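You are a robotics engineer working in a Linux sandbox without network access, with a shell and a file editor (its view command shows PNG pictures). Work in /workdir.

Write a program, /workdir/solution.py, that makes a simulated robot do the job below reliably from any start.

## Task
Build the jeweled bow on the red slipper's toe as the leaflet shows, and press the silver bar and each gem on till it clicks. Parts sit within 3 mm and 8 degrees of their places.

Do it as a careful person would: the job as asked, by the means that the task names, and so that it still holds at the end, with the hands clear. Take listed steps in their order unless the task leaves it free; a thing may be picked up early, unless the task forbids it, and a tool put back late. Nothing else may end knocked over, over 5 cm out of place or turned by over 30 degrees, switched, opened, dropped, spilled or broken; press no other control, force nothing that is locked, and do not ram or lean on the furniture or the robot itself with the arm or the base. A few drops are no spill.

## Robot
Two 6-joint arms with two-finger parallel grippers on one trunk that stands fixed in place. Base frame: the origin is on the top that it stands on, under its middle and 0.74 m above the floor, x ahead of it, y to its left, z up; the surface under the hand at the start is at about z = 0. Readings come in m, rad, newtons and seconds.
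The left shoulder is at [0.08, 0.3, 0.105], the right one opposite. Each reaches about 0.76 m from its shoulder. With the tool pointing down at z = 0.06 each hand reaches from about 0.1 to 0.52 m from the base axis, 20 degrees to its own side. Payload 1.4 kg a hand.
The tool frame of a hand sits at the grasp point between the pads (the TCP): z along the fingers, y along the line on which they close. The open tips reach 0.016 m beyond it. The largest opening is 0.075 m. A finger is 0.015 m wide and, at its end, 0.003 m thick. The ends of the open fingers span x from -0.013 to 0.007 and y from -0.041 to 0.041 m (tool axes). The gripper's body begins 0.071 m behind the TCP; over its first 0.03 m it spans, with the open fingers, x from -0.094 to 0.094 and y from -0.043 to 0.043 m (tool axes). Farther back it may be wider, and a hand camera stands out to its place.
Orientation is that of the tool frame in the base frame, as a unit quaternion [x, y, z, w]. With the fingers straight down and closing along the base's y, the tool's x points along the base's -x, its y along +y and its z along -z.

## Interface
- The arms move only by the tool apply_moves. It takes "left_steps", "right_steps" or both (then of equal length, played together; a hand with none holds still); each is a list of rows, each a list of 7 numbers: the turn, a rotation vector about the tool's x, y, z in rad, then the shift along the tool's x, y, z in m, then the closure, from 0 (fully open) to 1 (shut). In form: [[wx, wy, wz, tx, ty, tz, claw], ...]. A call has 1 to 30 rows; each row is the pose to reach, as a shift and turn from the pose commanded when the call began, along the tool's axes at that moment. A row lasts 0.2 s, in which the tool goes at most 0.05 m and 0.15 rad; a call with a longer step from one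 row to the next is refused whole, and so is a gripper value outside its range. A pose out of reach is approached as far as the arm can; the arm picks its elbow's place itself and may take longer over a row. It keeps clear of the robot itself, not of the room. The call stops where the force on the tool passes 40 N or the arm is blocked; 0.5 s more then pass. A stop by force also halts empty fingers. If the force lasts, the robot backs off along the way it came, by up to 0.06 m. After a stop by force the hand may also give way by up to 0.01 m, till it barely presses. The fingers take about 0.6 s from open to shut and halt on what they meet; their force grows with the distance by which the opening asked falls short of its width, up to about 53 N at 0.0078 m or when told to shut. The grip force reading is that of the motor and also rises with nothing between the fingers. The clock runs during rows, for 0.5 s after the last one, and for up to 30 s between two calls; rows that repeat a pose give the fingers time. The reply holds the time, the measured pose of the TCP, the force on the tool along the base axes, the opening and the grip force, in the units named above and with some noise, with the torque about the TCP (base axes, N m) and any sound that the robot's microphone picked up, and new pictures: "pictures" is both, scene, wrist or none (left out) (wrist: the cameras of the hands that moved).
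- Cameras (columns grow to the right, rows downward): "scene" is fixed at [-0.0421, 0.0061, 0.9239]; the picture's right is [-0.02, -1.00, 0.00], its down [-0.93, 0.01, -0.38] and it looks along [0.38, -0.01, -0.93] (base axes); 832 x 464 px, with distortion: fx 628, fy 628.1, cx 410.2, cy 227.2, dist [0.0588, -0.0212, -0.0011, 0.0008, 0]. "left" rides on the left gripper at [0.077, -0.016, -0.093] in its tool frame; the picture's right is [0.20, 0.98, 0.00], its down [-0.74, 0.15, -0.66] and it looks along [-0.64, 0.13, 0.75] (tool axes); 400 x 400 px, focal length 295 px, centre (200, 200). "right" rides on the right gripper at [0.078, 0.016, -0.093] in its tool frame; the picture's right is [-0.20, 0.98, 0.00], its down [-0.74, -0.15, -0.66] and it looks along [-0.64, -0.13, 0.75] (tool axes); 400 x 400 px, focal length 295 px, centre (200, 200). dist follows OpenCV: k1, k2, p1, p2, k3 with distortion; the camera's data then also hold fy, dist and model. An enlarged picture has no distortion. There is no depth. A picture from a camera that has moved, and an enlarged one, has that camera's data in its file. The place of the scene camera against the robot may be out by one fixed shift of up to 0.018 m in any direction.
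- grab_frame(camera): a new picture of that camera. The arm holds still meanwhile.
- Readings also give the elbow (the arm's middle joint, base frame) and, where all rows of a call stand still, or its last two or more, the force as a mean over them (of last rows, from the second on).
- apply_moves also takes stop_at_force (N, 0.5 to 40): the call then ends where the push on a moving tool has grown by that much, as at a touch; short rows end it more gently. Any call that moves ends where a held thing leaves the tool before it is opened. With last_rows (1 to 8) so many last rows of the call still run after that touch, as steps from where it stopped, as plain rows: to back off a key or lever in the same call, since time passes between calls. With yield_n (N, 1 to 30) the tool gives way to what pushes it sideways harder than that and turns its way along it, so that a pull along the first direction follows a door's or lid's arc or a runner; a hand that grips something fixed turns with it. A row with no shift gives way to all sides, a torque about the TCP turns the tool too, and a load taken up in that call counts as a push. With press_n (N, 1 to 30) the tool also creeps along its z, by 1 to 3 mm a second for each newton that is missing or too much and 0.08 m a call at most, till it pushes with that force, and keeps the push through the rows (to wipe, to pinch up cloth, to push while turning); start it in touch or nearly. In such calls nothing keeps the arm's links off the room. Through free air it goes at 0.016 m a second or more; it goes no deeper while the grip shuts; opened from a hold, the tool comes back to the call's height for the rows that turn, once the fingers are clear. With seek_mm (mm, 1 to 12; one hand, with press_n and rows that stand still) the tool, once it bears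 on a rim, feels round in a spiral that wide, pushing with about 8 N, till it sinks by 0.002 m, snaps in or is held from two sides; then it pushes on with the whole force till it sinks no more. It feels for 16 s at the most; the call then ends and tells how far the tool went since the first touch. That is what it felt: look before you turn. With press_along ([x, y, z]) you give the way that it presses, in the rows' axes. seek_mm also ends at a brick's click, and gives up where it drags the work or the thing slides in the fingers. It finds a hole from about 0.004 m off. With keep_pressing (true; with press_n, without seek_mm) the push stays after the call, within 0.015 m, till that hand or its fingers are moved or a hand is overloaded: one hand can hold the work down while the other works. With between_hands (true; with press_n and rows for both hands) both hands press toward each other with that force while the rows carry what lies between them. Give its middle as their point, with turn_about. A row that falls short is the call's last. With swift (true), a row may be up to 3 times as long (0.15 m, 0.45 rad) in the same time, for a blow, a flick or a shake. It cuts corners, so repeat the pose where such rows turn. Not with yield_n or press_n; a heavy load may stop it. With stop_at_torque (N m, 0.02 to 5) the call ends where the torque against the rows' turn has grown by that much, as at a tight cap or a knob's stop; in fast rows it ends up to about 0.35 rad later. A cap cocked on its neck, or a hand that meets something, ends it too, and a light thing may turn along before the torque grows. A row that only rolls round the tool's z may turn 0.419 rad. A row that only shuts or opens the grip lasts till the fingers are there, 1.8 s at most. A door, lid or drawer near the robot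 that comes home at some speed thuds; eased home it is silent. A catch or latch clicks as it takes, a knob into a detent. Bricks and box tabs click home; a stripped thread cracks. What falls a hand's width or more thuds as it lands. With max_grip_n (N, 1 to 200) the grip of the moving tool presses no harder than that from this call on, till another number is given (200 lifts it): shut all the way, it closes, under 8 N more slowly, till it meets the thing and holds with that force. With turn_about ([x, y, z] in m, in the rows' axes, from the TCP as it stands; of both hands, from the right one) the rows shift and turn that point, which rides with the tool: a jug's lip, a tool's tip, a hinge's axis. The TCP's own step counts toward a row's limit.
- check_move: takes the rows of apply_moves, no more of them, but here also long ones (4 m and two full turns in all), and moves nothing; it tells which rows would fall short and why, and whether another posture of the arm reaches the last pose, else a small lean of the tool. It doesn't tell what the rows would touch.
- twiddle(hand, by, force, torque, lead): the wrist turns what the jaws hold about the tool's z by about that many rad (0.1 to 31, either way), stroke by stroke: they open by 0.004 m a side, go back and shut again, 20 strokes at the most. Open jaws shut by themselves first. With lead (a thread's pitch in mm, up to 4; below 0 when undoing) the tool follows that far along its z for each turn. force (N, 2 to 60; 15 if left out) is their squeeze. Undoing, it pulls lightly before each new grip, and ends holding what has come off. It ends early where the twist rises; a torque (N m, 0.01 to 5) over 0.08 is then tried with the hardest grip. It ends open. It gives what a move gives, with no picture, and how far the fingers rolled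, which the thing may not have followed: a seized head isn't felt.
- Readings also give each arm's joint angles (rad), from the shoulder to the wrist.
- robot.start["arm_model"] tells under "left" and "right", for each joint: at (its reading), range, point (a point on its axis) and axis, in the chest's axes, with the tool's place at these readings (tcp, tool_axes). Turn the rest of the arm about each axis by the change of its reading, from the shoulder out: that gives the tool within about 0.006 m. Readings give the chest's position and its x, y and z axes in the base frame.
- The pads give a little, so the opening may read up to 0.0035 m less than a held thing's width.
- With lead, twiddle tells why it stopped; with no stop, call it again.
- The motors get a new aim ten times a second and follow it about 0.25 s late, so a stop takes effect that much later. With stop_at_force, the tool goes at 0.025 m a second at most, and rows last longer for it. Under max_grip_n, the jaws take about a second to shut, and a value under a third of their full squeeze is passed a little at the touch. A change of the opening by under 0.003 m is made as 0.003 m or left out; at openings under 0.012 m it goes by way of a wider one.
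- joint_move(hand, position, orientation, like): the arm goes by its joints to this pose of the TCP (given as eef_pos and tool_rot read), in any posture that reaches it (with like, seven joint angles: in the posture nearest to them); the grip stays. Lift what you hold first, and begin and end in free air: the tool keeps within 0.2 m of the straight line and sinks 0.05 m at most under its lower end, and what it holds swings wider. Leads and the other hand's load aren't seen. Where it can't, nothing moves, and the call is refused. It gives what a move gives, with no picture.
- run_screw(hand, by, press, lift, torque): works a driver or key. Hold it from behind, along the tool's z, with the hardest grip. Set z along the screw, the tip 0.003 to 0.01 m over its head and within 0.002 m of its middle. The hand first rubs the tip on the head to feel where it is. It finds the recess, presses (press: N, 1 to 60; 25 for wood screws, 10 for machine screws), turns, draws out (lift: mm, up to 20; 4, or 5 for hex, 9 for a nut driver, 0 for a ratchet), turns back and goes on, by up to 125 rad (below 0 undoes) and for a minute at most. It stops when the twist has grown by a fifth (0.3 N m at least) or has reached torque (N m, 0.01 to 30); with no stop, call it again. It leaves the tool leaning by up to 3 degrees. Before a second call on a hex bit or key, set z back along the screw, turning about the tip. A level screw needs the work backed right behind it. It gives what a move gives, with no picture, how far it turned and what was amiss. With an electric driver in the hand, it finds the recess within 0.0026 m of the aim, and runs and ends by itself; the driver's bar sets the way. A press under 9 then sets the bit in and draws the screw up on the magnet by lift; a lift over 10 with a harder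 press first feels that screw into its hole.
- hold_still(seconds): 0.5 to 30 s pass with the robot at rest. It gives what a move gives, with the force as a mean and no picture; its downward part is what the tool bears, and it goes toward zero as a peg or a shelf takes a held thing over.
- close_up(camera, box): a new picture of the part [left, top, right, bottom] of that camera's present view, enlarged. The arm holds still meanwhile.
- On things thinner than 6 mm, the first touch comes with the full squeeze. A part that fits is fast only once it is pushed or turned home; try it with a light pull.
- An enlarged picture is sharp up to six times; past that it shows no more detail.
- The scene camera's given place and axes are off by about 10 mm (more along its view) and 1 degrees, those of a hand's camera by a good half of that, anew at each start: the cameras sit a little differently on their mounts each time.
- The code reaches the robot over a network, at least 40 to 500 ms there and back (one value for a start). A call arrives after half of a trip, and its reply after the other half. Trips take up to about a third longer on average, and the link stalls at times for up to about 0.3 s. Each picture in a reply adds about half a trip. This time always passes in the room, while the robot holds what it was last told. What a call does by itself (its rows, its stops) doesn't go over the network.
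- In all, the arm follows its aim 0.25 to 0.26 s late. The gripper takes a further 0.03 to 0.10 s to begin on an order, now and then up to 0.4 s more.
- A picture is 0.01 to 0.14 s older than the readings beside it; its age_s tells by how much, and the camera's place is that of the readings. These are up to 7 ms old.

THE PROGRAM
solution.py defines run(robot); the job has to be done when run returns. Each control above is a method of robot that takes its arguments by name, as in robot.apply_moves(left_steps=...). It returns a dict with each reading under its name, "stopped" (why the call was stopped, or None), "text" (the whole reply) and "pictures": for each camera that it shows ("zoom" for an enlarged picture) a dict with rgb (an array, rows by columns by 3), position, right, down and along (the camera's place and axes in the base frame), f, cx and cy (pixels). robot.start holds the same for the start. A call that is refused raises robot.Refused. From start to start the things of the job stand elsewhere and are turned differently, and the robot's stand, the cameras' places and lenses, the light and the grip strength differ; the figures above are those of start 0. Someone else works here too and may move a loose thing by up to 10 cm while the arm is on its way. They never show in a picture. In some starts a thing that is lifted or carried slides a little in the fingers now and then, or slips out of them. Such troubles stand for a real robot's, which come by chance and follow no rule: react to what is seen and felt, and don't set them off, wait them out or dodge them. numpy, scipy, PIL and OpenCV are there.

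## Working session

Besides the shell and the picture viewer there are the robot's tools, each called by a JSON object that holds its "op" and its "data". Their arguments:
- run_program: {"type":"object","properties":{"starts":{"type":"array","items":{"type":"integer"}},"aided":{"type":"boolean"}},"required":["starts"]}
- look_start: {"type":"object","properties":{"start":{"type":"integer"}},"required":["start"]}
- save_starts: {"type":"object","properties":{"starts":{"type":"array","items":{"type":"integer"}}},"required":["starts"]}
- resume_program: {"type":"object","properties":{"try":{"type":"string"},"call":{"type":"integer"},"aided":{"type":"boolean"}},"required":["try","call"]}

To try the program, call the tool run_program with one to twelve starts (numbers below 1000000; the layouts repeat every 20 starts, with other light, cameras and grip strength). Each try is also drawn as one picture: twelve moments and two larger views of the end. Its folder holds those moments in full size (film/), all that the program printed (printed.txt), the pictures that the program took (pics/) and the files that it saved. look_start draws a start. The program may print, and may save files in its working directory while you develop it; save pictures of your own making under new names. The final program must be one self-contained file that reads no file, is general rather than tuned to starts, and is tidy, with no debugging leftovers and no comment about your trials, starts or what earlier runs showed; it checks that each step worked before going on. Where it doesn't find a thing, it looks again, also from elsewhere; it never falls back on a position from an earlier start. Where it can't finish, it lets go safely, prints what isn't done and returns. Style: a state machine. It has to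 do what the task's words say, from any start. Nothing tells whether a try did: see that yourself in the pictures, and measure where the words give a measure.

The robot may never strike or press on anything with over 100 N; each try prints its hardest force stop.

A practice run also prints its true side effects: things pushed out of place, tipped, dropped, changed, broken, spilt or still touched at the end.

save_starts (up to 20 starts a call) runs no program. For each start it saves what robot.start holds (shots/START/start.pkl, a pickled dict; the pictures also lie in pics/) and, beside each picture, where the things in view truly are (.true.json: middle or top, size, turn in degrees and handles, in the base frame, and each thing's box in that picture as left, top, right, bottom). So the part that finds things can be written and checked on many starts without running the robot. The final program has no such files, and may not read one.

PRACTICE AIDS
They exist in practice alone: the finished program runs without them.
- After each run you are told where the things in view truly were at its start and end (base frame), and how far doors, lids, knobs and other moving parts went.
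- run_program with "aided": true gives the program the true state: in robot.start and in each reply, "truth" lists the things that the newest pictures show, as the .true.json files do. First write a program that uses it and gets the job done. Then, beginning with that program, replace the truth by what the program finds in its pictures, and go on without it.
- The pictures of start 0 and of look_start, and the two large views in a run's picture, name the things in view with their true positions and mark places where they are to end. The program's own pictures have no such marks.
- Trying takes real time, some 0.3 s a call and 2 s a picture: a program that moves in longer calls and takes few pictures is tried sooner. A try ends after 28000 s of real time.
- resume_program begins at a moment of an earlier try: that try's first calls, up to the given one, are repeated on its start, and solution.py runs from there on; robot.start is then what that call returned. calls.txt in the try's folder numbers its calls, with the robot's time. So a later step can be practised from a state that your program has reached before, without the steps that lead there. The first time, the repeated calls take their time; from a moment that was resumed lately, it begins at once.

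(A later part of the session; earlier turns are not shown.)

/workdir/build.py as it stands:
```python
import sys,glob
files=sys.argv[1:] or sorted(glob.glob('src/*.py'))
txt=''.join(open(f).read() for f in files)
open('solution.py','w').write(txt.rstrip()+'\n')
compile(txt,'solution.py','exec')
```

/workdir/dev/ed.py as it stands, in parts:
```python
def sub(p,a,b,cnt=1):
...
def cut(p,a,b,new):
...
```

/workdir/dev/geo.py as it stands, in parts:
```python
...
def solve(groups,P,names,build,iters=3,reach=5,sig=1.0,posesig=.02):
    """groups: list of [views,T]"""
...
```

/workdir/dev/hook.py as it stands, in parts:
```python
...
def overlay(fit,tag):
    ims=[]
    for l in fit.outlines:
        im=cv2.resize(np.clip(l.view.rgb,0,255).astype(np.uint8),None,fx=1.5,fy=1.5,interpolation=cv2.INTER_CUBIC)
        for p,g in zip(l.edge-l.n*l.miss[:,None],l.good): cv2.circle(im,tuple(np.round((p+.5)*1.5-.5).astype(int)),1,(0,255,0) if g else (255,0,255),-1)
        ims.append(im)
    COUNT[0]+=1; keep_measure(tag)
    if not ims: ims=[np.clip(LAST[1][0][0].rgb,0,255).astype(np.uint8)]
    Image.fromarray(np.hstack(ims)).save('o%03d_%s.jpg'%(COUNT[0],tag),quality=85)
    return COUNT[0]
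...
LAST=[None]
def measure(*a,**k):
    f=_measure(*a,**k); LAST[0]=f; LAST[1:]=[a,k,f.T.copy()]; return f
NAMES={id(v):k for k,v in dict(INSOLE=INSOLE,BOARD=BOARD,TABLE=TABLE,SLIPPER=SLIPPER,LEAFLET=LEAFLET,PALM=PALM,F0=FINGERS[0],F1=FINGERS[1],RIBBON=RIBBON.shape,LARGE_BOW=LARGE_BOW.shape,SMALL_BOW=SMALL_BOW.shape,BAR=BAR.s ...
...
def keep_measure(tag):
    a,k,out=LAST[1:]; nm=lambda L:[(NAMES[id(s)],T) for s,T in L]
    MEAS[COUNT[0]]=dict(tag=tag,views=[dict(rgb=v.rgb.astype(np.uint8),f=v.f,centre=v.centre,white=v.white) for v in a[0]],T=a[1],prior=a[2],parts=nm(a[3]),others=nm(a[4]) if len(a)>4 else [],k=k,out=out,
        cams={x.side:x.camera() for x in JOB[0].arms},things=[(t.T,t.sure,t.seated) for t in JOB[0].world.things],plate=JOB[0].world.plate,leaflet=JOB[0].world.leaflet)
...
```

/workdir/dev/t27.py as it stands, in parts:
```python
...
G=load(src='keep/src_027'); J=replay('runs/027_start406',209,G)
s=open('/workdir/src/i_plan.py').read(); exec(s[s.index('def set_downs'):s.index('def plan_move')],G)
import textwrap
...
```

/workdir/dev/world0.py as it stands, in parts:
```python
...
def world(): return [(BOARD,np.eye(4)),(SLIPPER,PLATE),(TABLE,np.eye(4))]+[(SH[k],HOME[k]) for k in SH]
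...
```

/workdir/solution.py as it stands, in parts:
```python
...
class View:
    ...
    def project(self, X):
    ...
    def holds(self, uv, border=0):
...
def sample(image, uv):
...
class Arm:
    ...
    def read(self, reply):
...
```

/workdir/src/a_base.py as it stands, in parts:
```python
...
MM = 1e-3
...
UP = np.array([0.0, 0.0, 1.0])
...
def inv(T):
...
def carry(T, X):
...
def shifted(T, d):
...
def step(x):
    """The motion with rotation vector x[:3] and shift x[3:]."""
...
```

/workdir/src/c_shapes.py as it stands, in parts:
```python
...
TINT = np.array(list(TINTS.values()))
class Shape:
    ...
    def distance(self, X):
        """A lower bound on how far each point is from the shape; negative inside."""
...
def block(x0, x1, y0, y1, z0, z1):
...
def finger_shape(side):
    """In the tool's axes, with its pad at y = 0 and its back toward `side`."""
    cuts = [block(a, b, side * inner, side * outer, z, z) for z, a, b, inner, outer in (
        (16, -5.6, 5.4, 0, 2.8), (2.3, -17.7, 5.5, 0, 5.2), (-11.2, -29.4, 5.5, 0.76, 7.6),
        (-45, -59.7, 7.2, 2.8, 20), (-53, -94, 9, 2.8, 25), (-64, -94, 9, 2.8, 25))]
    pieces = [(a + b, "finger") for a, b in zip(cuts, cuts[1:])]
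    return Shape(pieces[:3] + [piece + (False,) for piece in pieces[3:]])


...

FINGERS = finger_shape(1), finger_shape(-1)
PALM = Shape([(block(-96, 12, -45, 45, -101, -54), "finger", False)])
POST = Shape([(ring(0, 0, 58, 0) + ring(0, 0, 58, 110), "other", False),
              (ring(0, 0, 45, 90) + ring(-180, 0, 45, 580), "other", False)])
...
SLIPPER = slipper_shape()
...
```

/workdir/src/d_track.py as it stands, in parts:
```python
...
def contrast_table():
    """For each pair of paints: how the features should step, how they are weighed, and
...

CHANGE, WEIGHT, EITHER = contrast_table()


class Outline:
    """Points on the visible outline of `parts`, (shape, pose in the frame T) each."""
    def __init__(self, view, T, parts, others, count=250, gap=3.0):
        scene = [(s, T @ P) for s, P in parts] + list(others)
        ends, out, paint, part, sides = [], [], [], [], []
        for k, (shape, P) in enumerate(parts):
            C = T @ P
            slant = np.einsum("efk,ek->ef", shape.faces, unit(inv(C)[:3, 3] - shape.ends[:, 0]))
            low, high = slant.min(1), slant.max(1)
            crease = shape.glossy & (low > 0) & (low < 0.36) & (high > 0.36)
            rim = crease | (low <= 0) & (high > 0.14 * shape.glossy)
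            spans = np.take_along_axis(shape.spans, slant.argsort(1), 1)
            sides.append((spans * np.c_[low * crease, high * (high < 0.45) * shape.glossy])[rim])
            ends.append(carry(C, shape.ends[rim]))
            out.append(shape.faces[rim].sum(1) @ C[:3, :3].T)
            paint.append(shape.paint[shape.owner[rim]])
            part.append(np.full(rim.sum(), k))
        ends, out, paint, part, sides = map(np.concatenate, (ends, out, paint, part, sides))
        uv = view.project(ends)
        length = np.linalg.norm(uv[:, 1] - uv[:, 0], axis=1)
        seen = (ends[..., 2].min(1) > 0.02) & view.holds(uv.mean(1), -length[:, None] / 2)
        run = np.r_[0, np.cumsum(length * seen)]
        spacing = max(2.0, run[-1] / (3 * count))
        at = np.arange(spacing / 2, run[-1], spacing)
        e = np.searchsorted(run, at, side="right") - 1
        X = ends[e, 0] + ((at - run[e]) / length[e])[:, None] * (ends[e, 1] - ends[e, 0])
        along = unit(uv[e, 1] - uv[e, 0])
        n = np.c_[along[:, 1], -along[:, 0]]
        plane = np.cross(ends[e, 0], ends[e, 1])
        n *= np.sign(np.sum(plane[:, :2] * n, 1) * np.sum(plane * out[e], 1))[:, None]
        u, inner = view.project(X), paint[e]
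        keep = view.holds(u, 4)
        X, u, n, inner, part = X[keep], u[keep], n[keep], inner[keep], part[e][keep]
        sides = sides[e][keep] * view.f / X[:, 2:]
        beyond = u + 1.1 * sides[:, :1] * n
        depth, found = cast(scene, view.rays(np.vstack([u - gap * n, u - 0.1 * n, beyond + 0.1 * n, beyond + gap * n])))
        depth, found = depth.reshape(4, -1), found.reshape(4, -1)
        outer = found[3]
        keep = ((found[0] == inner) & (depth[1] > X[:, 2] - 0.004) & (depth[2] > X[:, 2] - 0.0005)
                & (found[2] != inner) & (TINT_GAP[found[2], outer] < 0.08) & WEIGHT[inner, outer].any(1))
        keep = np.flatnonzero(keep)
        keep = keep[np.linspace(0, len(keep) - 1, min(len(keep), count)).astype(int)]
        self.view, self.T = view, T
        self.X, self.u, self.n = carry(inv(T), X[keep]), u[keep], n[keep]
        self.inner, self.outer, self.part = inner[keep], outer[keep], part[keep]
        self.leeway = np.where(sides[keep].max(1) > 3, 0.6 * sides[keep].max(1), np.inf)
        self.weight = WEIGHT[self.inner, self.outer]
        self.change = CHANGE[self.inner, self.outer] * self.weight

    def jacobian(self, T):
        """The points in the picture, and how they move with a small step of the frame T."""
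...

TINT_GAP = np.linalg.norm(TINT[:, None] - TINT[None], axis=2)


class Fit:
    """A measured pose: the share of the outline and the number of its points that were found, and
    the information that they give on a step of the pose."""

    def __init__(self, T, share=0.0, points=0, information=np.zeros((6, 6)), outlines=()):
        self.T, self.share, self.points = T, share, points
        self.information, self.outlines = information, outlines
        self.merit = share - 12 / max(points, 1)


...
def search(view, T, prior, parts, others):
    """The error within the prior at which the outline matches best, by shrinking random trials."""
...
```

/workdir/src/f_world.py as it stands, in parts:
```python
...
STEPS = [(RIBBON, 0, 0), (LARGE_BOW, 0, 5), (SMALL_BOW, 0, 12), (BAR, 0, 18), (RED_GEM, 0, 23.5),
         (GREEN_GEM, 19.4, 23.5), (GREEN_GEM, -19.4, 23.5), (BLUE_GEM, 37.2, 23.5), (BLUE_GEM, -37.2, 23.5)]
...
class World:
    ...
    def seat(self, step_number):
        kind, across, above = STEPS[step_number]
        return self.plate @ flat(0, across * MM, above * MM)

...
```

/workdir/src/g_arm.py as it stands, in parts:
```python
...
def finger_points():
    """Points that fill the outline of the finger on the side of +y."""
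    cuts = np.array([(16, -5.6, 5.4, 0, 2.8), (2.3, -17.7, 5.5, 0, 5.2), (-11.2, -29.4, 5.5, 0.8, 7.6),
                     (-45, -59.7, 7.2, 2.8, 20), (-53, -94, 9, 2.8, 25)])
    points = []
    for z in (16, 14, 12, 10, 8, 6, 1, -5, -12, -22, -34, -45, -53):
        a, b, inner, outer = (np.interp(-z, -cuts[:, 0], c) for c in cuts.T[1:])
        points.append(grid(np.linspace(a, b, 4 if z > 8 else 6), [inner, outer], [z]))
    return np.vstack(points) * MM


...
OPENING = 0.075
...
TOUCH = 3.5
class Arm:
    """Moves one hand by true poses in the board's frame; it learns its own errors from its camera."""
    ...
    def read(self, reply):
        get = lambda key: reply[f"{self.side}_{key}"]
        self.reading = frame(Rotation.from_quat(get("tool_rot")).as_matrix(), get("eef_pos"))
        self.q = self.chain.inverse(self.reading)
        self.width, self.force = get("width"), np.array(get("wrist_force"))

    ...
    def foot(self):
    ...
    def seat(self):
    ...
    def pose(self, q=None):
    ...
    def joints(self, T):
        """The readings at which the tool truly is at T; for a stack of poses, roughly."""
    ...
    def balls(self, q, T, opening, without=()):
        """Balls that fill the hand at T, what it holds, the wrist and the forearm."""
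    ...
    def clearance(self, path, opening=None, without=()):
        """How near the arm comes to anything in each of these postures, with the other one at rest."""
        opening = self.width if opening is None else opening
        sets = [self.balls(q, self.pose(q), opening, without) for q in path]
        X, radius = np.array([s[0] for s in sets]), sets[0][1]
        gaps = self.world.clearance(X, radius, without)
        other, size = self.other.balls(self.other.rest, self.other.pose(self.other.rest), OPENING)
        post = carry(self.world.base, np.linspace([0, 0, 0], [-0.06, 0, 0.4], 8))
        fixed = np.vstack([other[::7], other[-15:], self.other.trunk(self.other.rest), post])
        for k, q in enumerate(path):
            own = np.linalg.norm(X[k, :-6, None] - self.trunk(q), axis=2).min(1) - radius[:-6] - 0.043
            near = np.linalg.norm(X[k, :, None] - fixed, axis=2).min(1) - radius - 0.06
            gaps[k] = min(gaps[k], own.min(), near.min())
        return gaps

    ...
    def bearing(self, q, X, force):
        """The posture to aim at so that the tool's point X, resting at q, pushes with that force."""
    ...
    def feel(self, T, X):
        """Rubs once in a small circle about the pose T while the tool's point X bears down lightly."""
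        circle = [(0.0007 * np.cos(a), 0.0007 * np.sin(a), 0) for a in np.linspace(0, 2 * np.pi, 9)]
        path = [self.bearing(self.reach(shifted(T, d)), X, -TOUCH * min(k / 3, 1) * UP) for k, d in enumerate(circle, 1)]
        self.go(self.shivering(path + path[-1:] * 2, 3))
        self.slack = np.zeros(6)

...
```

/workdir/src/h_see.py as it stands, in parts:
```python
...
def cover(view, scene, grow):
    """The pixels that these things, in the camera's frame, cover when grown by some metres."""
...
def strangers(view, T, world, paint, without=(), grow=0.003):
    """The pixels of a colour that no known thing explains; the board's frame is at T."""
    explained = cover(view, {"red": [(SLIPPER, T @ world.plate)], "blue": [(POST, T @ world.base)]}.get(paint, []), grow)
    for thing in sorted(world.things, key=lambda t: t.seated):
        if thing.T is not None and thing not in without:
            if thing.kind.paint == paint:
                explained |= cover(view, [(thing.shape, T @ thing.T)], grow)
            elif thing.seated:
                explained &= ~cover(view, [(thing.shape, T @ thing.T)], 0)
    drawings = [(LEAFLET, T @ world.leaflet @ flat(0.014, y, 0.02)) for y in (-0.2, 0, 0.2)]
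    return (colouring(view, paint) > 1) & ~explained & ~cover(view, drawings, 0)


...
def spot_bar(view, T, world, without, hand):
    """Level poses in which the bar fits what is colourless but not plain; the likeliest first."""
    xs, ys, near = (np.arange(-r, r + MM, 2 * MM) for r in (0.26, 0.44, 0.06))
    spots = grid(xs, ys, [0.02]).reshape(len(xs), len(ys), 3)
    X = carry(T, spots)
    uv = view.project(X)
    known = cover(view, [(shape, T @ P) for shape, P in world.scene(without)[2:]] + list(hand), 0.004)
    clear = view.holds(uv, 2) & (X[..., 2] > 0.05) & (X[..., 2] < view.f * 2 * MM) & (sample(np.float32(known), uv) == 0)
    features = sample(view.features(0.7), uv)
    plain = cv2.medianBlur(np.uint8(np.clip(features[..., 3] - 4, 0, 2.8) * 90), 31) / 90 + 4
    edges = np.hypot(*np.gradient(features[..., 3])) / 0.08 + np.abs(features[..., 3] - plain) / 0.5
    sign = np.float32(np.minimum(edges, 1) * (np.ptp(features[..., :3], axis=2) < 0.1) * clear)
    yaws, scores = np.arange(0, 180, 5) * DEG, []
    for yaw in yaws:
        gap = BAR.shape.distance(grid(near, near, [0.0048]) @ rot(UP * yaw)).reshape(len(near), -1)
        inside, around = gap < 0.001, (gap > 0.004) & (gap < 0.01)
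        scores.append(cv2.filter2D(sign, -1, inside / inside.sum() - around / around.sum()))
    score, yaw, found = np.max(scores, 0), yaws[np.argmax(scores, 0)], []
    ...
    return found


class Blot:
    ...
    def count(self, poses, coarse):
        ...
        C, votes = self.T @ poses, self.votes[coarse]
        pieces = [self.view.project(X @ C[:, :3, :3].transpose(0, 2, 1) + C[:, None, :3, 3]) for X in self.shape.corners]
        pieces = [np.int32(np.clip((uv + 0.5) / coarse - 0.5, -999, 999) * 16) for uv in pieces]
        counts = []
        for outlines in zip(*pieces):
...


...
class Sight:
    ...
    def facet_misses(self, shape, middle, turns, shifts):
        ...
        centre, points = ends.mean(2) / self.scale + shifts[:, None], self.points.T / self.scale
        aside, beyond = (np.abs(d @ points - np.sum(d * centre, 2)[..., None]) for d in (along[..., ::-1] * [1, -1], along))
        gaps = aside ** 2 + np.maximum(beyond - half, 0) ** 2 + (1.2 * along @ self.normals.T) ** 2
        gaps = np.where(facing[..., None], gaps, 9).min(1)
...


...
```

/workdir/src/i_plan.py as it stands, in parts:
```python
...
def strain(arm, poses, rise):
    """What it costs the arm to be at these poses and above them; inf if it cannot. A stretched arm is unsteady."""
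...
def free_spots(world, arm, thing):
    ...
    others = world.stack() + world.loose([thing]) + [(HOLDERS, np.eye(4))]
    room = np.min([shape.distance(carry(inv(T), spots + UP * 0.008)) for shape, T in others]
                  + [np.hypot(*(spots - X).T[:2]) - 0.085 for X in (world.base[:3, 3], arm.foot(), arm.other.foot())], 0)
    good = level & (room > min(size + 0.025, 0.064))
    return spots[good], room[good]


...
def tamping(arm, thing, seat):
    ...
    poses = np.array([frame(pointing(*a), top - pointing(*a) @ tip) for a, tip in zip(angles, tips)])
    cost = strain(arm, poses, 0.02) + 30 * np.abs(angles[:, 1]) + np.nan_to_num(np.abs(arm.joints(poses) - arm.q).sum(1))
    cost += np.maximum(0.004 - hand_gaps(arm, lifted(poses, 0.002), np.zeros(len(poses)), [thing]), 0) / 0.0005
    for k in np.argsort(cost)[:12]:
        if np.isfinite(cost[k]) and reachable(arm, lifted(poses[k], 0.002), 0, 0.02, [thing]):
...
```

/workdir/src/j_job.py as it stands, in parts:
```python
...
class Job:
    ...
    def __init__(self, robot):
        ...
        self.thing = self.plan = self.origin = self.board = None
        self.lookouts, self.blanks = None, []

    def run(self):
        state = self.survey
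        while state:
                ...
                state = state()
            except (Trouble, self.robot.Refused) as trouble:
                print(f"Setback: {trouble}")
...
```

```bash
cd /workdir && python3 build.py && python3 - <<'E'
import ast,re,collections
src=open('solution.py').read(); tree=ast.parse(src)
names=collections.Counter()
for n in ast.walk(tree):
    if isinstance(n,ast.Name) and isinstance(n.ctx,ast.Load): names[n.id]+=1
    if isinstance(n,ast.Attribute) and isinstance(n.ctx,ast.Load): names['.'+n.attr]+=1
for n in ast.walk(tree):
    if isinstance(n,(ast.FunctionDef,ast.ClassDef)) and not n.name.startswith('__') and not names[n.name] and not names['.'+n.name]: print('unused def',n.name)
    if isinstance(n,ast.Attribute) and isinstance(n.ctx,ast.Store) and not names['.'+n.attr]: print('unused attr',n.attr,n.lineno)
for n in tree.body:
    if isinstance(n,ast.Assign):
        for t in ast.walk(n):
            if isinstance(t,ast.Name) and isinstance(t.ctx,ast.Store) and not names[t.id]: print('unused const',t.id)
for f in ast.walk(tree):
    if isinstance(f,ast.FunctionDef):
        loads={x.id for x in ast.walk(f) if isinstance(x,ast.Name) and isinstance(x.ctx,ast.Load)}
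        for a in f.args.args:
            if a.arg not in loads and a.arg!='self': print('unused arg',f.name,a.arg)
        for x in ast.walk(f):
            if isinstance(x,ast.Name) and isinstance(x.ctx,ast.Store) and x.id not in loads and x.id!='_': print('unused local',f.name,x.id)
L=src.split('\n'); print(len(L),'lines; long:',[(i+1,len(l)) for i,l in enumerate(L) if len(l)>120])
print([ (i+1,l.strip()) for i,l in enumerate(L) if '#' in l and '-----' not in l])
E
python3 -m pyflakes solution.py 2>&1 | head; python3 -m pycodestyle --max-line-length=125 solution.py 2>&1 | head
```

```text
unused attr part 504
unused attr outlines 563
unused attr force 904
unused local seat kind
unused local clearance size
2394 lines; long: [(1179, 121), (1274, 121), (1322, 121), (1360, 121), (1434, 124), (1813, 121), (1936, 121)]
[(189, "# Shares of red, green and blue in each surface, with the board's grey as white."), (755, "# The leaflet's steps: the part, and its seat across and above the slipper's plate in mm."), (866, "# What makes the true tool differ from the readings: the stand (6), the joints' zeros (6), their"), (867, "# sag under the hand's weight (6) and their play (6), the tool's seat (6), and a rest (6) that"), (868, '# holds only near one posture.'), (1945, '# Where a part is tried on its pins, from where they seem to be: a honeycomb, from the middle outward.')]
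python3.13: No module named pyflakes
python3.13: No module named pycodestyle
```

```bash
cd /workdir && cat dev/ed.py dev/t28.py; sed -n 80,200p dev/hook.py; grep -n 'measure(' src/*.py; grep -n 'outlines\|\.force\|\.part\b' dev/hook.py dev/inject*.py dev/replay.py
```

```text
def sub(p,a,b,cnt=1):
    p=__import__('os').path.join('/workdir',p); s=open(p).read(); assert a in s,(p,a); open(p,'w').write(s.replace(a,b,cnt))
def cut(p,a,b,new):
    p=__import__('os').path.join('/workdir',p); s=open(p).read(); i=s.index(a); j=s.index(b,i) if b else len(s); open(p,'w').write(s[:i]+new+s[j:])
import sys; sys.path.insert(0,'/workdir/dev')
from replay import *
G=load(); J=replay(sys.argv[1],int(sys.argv[2]),G); print('step',J.step,G['NCALL'])
Arm.play=play
_press=Arm.press
def press(self,*a):
    PRESSING[0]=self.pose()
    try: return _press(self,*a)
    finally: PRESSING[0]=None
Arm.press=press
_feel=Arm.feel
def feel(self,T,X):
    _feel(self,T,X); say('   feel #%d'%NCALL[0],dv(self.pose(),T),'F',self.force)
Arm.feel=feel
_notice=Job.notice
def notice(self,*a,**k):
    before=[t.T is None for t in self.world.things]; _notice(self,*a,**k)
    for t,b in zip(self.world.things,before):
        if b and t.T is not None: say('   noticed',t.kind.name,t.middle()*1e3)
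Job.notice=notice
class Spy:
    def __init__(self,robot): self._r=robot; self.start=robot.start; self.Refused=robot.Refused
    def __getattr__(self,name):
        f=getattr(self._r,name)
        def g(**k):
            NCALL[0]+=1
            r=f(**k); e=dict(call=name,args=k,n=NCALL[0],reply={a:b for a,b in r.items() if a!='pictures'})
            J=JOB[0]; NOW[0]=r.get('t',NOW[0]); NPIC[0]+=len(r.get('pictures') or {})
            if J and J.arms: e['aim']={a.side:a.aim for a in J.arms}
            LOG.append(e)
            if r.get('pictures'): e['pictures']={c:dict(p,rgb=cv2.imencode('.png',np.asarray(p['rgb'],np.uint8)[...,::-1],[cv2.IMWRITE_PNG_COMPRESSION,1])[1].tobytes()) for c,p in r['pictures'].items()}
            if 'short' in r.get('text',''): say('   #%d SHORT'%NCALL[0],[l for l in r['text'].split('\n') if 'short' in l])
            return r
        return g
def _wrap_state(name):
    f=getattr(Job,name)
    def g(self,*a,**k):
        if name not in('choose','advance'): say('%s step %d #%d t %.0f'%(name.upper(),self.step,NCALL[0],NOW[0]))
        try: return f(self,*a,**k)
        except Exception as e:
            say('  !!',repr(e))
            if not isinstance(e,Trouble): say(traceback.format_exc())
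            raise
    g.__name__=name
    setattr(Job,name,g)
for _n in 'survey inspect choose search locate think approach pick set_down bring align insert lower press examine retry release check tamp advance recover finish'.split():
    if hasattr(Job,_n): _wrap_state(_n)
def run(robot):
    J=JOB[0]=Job(Spy(robot)); t0=time.time(); pickle.dump(dict(robot.start),open('start.pkl','wb'))
    try: J.run()
    finally:
        for t in J.world.things: say(t.kind.name,t.seated,None if t.T is None else t.middle()*1e3)
        say('END step',J.step,'calls',NCALL[0],'pics',NPIC[0],'t',NOW[0],'cpu %.0f'%time.process_time(),'real %.0f'%(time.time()-t0)); save()
src/d_track.py:222:def measure(views, T, prior, parts, others=(), wide=True):
src/e_find.py:74:        fit = measure([view], fit.T, np.c_[prior, along_view], scene)
src/e_find.py:82:    T = measure([view], T, prior, scene, hand).T
src/e_find.py:83:    return measure([view], T, prior, scene[:2], [(shape, T @ P) for shape, P in scene[2:]] + hand, wide=False)
src/e_find.py:95:    fit = measure([view], T @ place, spread((0, 0, 1), (3, 8, 0)), [(LEAFLET, np.eye(4))], others)
src/g_arm.py:391:            fit = measure([view], inv(self.mount), prior, hand_parts(self.width))
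src/h_see.py:271:    fit = measure([near], inv(camera) @ thing.T, prior, [(thing.shape, np.eye(4))], arm.around([thing]))
src/h_see.py:391:    fit = measure([near], T, prior, [(thing.shape, np.eye(4))], arm.around()[:-1])
src/h_see.py:409:    fit = measure([near], T, about(edge[:3, 3], (0.1, 0.1 + droop / 2, turn), (shift, shift, 0.1)), parts, others)
dev/hook.py:19:    for l in fit.outlines:
dev/hook.py:71:        r=f(self,T,*a,**k); say('   %s #%d %s to'%(name,NCALL[0],self.side[0]),T[:3,3]*1e3,'off',dv(self.pose(),T),'F',self.force,'w %.1f'%(self.width*1e3),r['stopped'] or ''); return r
dev/hook.py:77:    if PRESSING[0] is not None: say('     push #%d'%NCALL[0],dv(self.pose(),PRESSING[0]),'F',self.force,'w %.1f'%(self.width*1e3),r['stopped'] or '',r.get('heard') or '')
dev/hook.py:89:    _feel(self,T,X); say('   feel #%d'%NCALL[0],dv(self.pose(),T),'F',self.force)
```

```bash
cd /workdir && cp dev/hook.py keep/hook_038.py && python3 - <<'E'
exec(open('/workdir/dev/ed.py').read())
import re
cut('src/d_track.py','def measure(views',None,'''def measure(view, T, prior, parts, others=(), wide=True):
    """Fits the pose T (in the camera's frame) that carries `parts` to a picture. Blur may swell or
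    shrink a whole outline a little; that is fitted along and then dropped."""
    z = search(view, T, prior, parts, others) if wide else np.zeros(prior.shape[1])
    P, swell = T @ step(prior @ z), 0.0
    for reach in (7, 4, 3):
        line = Outline(view, P, parts, others)
        if not len(line.X):
            return Fit(T)
        line.snap(reach)
        for loose in (0.5 * reach, 0.3 * reach, 0.9, 0.9):
            u, J = line.jacobian(P)
            scale = MM * view.f / carry(P, line.X)[:, 2]
            J = np.c_[np.einsum("pk,pkx->px", line.n, J), np.hypot(0.25, 0.08 * scale)]
            miss, noise = np.sum(line.n * (line.edge - u), 1), np.hypot(0.4, 0.06 * scale)
            left = miss - swell * J[:, 6]
            good = line.found & (np.abs(left) < 3 * noise)
            weight = line.found / (1 + (left / (2 * noise * loose)) ** 2) ** 2 / noise ** 2
            weight *= min(1.0, 50 / max(line.found.sum(), 1))
            information, pull = np.diag([0.0] * 6 + [1]) + J.T @ (J * weight[:, None]), J.T @ (weight * miss)
            swell, share = pull[6] / information[6, 6], information[:6, 6] / information[6, 6]
            information, pull = information[:6, :6] - np.outer(share, information[6, :6]), pull[:6] - share * pull[6]
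            z = z + np.linalg.solve(prior.T @ information @ prior + np.eye(len(z)), prior.T @ pull - z)
            P = T @ step(prior @ z)
    missing = np.sum(~good * (1 - 0.75 * line.excused))
    return Fit(P, good.sum() / max(good.sum() + missing, 1), good.sum(), information)

''')
for f in ('e_find','g_arm','h_see'):
    p=f'/workdir/src/{f}.py'; s=open(p).read(); s=re.sub(r'measure\(\[(view|near)\]',r'measure(\1',s); open(p,'w').write(s)
sub('src/d_track.py','''information=np.zeros((6, 6)), outlines=()):
        self.T, self.share, self.points = T, share, points
        self.information, self.outlines = information, outlines
''','''information=np.zeros((6, 6))):
        self.T, self.share, self.points, self.information = T, share, points, information
''')
sub('src/d_track.py','''        ends, out, paint, part, sides = [], [], [], [], []
        for k, (shape, P) in enumerate(parts):''','''        ends, out, paint, sides = [], [], [], []
        for shape, P in parts:''')
sub('src/d_track.py','''            part.append(np.full(rim.sum(), k))
        ends, out, paint, part, sides = map(np.concatenate, (ends, out, paint, part, sides))''','''        ends, out, paint, sides = map(np.concatenate, (ends, out, paint, sides))''')
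sub('src/d_track.py','X, u, n, inner, part = X[keep], u[keep], n[keep], inner[keep], part[e][keep]','X, u, n, inner = X[keep], u[keep], n[keep], inner[keep]')
sub('src/d_track.py','self.inner, self.outer, self.part = inner[keep], outer[keep], part[keep]','self.inner, self.outer = inner[keep], outer[keep]')
sub('src/d_track.py','''        self.view, self.T = view, T
        self.X, self.u''','''        self.view = view
        self.X, self.u''')
sub('src/d_track.py','''TINT_GAP = np.linalg.norm(TINT[:, None] - TINT[None], axis=2)


class Fit''','class Fit')
sub('src/d_track.py','CHANGE, WEIGHT, EITHER = contrast_table()\n','CHANGE, WEIGHT, EITHER = contrast_table()\nTINT_GAP = np.linalg.norm(TINT[:, None] - TINT[None], axis=2)\n')
sub('src/g_arm.py','''        self.width, self.force = get("width"), np.array(get("wrist_force"))''','''        self.width = get("width")''')
sub('src/g_arm.py','other, size = self.other.balls(self.other.rest, self.other.pose(self.other.rest), OPENING)','other = self.other.balls(self.other.rest, self.other.pose(self.other.rest), OPENING)[0]')
sub('src/f_world.py','''        kind, across, above = STEPS[step_number]''','''        _, across, above = STEPS[step_number]''')
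# hook
sub('dev/hook.py','''    for l in fit.outlines:
''','''    for l in LINE[-1:]:
        l.miss=np.sum(l.n*(l.edge-l.jacobian(LAST[3])[0]),1); l.good=l.found&(np.abs(l.miss)<1.5)
''')
sub('dev/hook.py','LAST[1][0][0].rgb','LAST[1][0].rgb')
sub('dev/hook.py','''def measure(*a,**k):
    f=''','''LINE=[]; _snap=Outline.snap
def snap(self,r): _snap(self,r); LINE[:]=[self]
Outline.snap=snap
_read=Arm.read
def read(self,reply): _read(self,reply); self.force=np.array(reply[self.side+'_wrist_force'])
Arm.read=read
def measure(*a,**k):
    LINE.clear(); f=''')
sub('dev/hook.py','for v in a[0]]','for v in a[:1]]')
E
grep -n 'line\.T\b\|self\.T\b' src/d_track.py; cat dev/replay.py | head -40; python3 dev/t28.py runs/038_start604 999 | tail -3; diff <(grep -v '^END' runs/038_start604/trace.txt | sed 's/ [0-9.]*s$//') <(grep -v '^END' /tmp/rp/trace.txt| sed 's/ [0-9.]*s$//') | head -20
```

```text
182:        self.T, self.share, self.points, self.information = T, share, points, information
# replay a logged run offline with the present sources:  from replay import *; J=replay(dir, upto)
import pickle,glob,json,os,sys,re
import numpy as np
from PIL import Image
class Stop(BaseException): pass
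class Fake:
    class Refused(Exception): pass
    def __init__(s,d,upto):
        s.log=pickle.load(open(d+'/log.pkl','rb')); s.n=0; s.upto=upto
        st=d+'/start.pkl' if os.path.exists(d+'/start.pkl') else '/workdir/shots/%s/start.pkl'%d.split('start')[-1]
        s.start=pickle.load(open(st,'rb'))
        s.pics=[f for f in sorted(glob.glob(d+'/pics/*.png')) if not os.path.basename(f).startswith('000')]
    def __getattr__(s,name):
        def g(**k):
            if s.n>=min(s.upto,len(s.log)): raise Stop()
            e=s.log[s.n]; s.n+=1
            if e['call']!=name: print('DIVERGED at',s.n,e['call'],name); raise Stop()
            r=dict(e['reply']); a=e['args']
            if 'pictures' in e: r['pictures']={c:dict(p,rgb=np.array(Image.open(__import__('io').BytesIO(p['rgb'])))) for c,p in e['pictures'].items()}
            elif name in('close_up','grab_frame') or a.get('pictures'):
                f=s.pics.pop(0); p=json.load(open(f[:-3]+'json')); p['rgb']=np.array(Image.open(f).convert('RGB'))
                r['pictures']={os.path.basename(f)[4:-4]:p}
            return r
        return g
def load(hook=True,src='src',inject=False):
    os.makedirs('/tmp/rp',exist_ok=True); os.chdir('/tmp/rp')
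    for f in glob.glob('/tmp/rp/o*.jpg'): os.remove(f)
    G={}
    for f in sorted(glob.glob('/workdir/'+src+'/*.py'))+[h if os.path.exists(h:='/workdir/'+src+'/hook.txt') else '/workdir/dev/hook.py']*hook+['/workdir/dev/inject.py']*inject: exec(compile(open(f).read(),f,'exec'),G)
    return G
def replay(d,upto,G,stop_on_trouble=False,states=None):
    d=os.path.join('/workdir',d); r=Fake(d,upto); J=G['Job'](G['Spy'](r) if 'Spy' in G else r)
    if 'JOB' in G: G['JOB'][0]=J
    if 'RNG' in G: G['RNG'][0]=np.random.default_rng(__import__('zlib').crc32(np.asarray(r.start['pictures']['scene']['rgb']).tobytes()))
    if stop_on_trouble:
        def rec(): raise Stop()
        J.recover=rec
    try: J.run()
    except Stop: pass
    return J
Setback: the left arm was stopped: stopped in row 5 (left hand): the held thing left the tool; the commanded pose is now the measured one
step 9 [240]
367,375d366
< ribbon True [-82.55  -0.58  64.5 ]
< large bow True [-62.56  -1.09  70.5 ]
< small bow True [-62.56  -1.09  77.  ]
< silver bar True [-62.56  -1.09  84.  ]
< red gem True [-62.56  -1.09  91.75]
< green gem True [-62.06  18.3   91.75]
< green gem True [-63.06 -20.49  91.75]
< blue gem True [-61.6   36.1   91.75]
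< blue gem True [-63.52 -38.28  91.75]
```

```bash
cd /workdir && python3 - <<'E'
exec(open('/workdir/dev/ed.py').read())
open('build.py','w').write('''import sys,glob
files=sys.argv[1:] or sorted(glob.glob('src/*.py'))
txt='\\n\\n\\n'.join(open(f).read().strip('\\n') for f in files)
open('solution.py','w').write(txt.rstrip()+'\\n')
compile(txt,'solution.py','exec')
''')
sub('src/a_base.py','''import re
from functools import lru_cache

import numpy as np
import cv2
''','''"""Builds the jeweled bow on the slipper's toe: the ribbon, the large bow, the small bow, the silver
bar and the five gems, in the leaflet's order.

All poses are measured by fitting the outlines of known shapes to pictures. The work board is the
common frame, and each arm corrects its own readings by what its camera shows of it. A part is taken
(and turned upright first, if need be), aligned over its seat in one view, felt into place and pressed
till it clicks. `Job`, at the end, is the state machine.
"""

import re
from functools import lru_cache

import cv2
import numpy as np
''')
sub('src/c_shapes.py','''    cuts = [block(a, b, side * inner, side * outer, z, z) for z, a, b, inner, outer in (
        (16, -5.6, 5.4, 0, 2.8), (2.3, -17.7, 5.5, 0, 5.2), (-11.2, -29.4, 5.5, 0.76, 7.6),
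        (-45, -59.7, 7.2, 2.8, 20), (-53, -94, 9, 2.8, 25), (-64, -94, 9, 2.8, 25))]
''','''    cuts = [block(a, b, side * inner, side * outer, z, z) for z, a, b, inner, outer in FINGER_CUTS]
''')
sub('src/c_shapes.py','FINGERS = finger_shape(1)','''# Sections through a finger in mm: z, its ends along x, and its pad and back along y.
FINGER_CUTS = np.array([(16, -5.6, 5.4, 0, 2.8), (2.3, -17.7, 5.5, 0, 5.2), (-11.2, -29.4, 5.5, 0.76, 7.6),
                        (-45, -59.7, 7.2, 2.8, 20), (-53, -94, 9, 2.8, 25), (-64, -94, 9, 2.8, 25)])
FINGERS = finger_shape(1)''')
sub('src/g_arm.py','''    cuts = np.array([(16, -5.6, 5.4, 0, 2.8), (2.3, -17.7, 5.5, 0, 5.2), (-11.2, -29.4, 5.5, 0.8, 7.6),
                     (-45, -59.7, 7.2, 2.8, 20), (-53, -94, 9, 2.8, 25)])
''','')
sub('src/g_arm.py','np.interp(-z, -cuts[:, 0], c) for c in cuts.T[1:]','np.interp(-z, -FINGER_CUTS[:, 0], c) for c in FINGER_CUTS.T[1:]')
sub('src/g_arm.py','''        path = [self.bearing(self.reach(shifted(T, d)), X, -TOUCH * min(k / 3, 1) * UP) for k, d in enumerate(circle, 1)]
''','''        path = [self.bearing(self.reach(shifted(T, d)), X, -TOUCH * min(k / 3, 1) * UP)
                for k, d in enumerate(circle, 1)]
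''')
sub('src/h_see.py','''    explained = cover(view, {"red": [(SLIPPER, T @ world.plate)], "blue": [(POST, T @ world.base)]}.get(paint, []), grow)
''','''    alike = {"red": [(SLIPPER, T @ world.plate)], "blue": [(POST, T @ world.base)]}
    explained = cover(view, alike.get(paint, []), grow)
''')
sub('src/h_see.py','''    clear = view.holds(uv, 2) & (X[..., 2] > 0.05) & (X[..., 2] < view.f * 2 * MM) & (sample(np.float32(known), uv) == 0)
''','''    clear = view.holds(uv, 2) & (X[..., 2] > 0.05) & (X[..., 2] < view.f * 2 * MM)
    clear &= sample(np.float32(known), uv) == 0
''')
sub('src/h_see.py','''        pieces = [self.view.project(X @ C[:, :3, :3].transpose(0, 2, 1) + C[:, None, :3, 3]) for X in self.shape.corners]
''','''        pieces = [self.view.project(X @ C[:, :3, :3].transpose(0, 2, 1) + C[:, None, :3, 3])
                  for X in self.shape.corners]
''')
sub('src/h_see.py','''        aside, beyond = (np.abs(d @ points - np.sum(d * centre, 2)[..., None]) for d in (along[..., ::-1] * [1, -1], along))
''','''        across = along[..., ::-1] * [1, -1]
        aside, beyond = (np.abs(d @ points - np.sum(d * centre, 2)[..., None]) for d in (across, along))
''')
sub('src/i_plan.py','''    room = np.min([shape.distance(carry(inv(T), spots + UP * 0.008)) for shape, T in others]
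                  + [np.hypot(*(spots - X).T[:2]) - 0.085 for X in (world.base[:3, 3], arm.foot(), arm.other.foot())], 0)
''','''    feet = world.base[:3, 3], arm.foot(), arm.other.foot()
    room = np.min([shape.distance(carry(inv(T), spots + UP * 0.008)) for shape, T in others]
                  + [np.hypot(*(spots - X).T[:2]) - 0.085 for X in feet], 0)
''')
sub('src/i_plan.py','''    cost = strain(arm, poses, 0.02) + 30 * np.abs(angles[:, 1]) + np.nan_to_num(np.abs(arm.joints(poses) - arm.q).sum(1))
''','''    cost = strain(arm, poses, 0.02) + 30 * np.abs(angles[:, 1])
    cost += np.nan_to_num(np.abs(arm.joints(poses) - arm.q).sum(1))
''')
J='src/j_job.py'
for name,doc in dict(choose="Picks the thing for the leaflet's next step.",think='Chooses the arm and the grasp.',pick='Takes the part, and checks by the opening that it is held.',
    bring='Carries the part to above its seat.',press='Presses the held part home, listening for the click.',retry='Lifts the part off its seat, to align it anew.',release='Lets go of the part in its seat.',advance='Counts the step as done.').items():
    sub(J,f'    def {name}(self):\n',f'    def {name}(self):\n        """{doc}"""\n')
sub(J,'''        self.lookouts, self.blanks = None, []

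    def run''','''        self.lookouts, self.blanks = None, []
        self.faults = Trouble, robot.Refused, ValueError

    def run''')
sub(J,'except (Trouble, self.robot.Refused) as trouble','except self.faults as trouble',2)
E
python3 build.py; awk 'length>120' solution.py; python3 dev/t28.py runs/038_start604 999 | tail -2; diff <(grep -v '^END' runs/038_start604/trace.txt | sed 's/ [0-9.]*s$//') <(grep -v '^END' /tmp/rp/trace.txt| sed 's/ [0-9.]*s$//') | head -5; python3 build.py src/*.py dev/hook.py
```

```text
Setback: the left arm was stopped: stopped in row 5 (left hand): the held thing left the tool; the commanded pose is now the measured one
step 9 [240]
367,375d366
< ribbon True [-82.55  -0.58  64.5 ]
< large bow True [-62.56  -1.09  70.5 ]
< small bow True [-62.56  -1.09  77.  ]
< silver bar True [-62.56  -1.09  84.  ]
```

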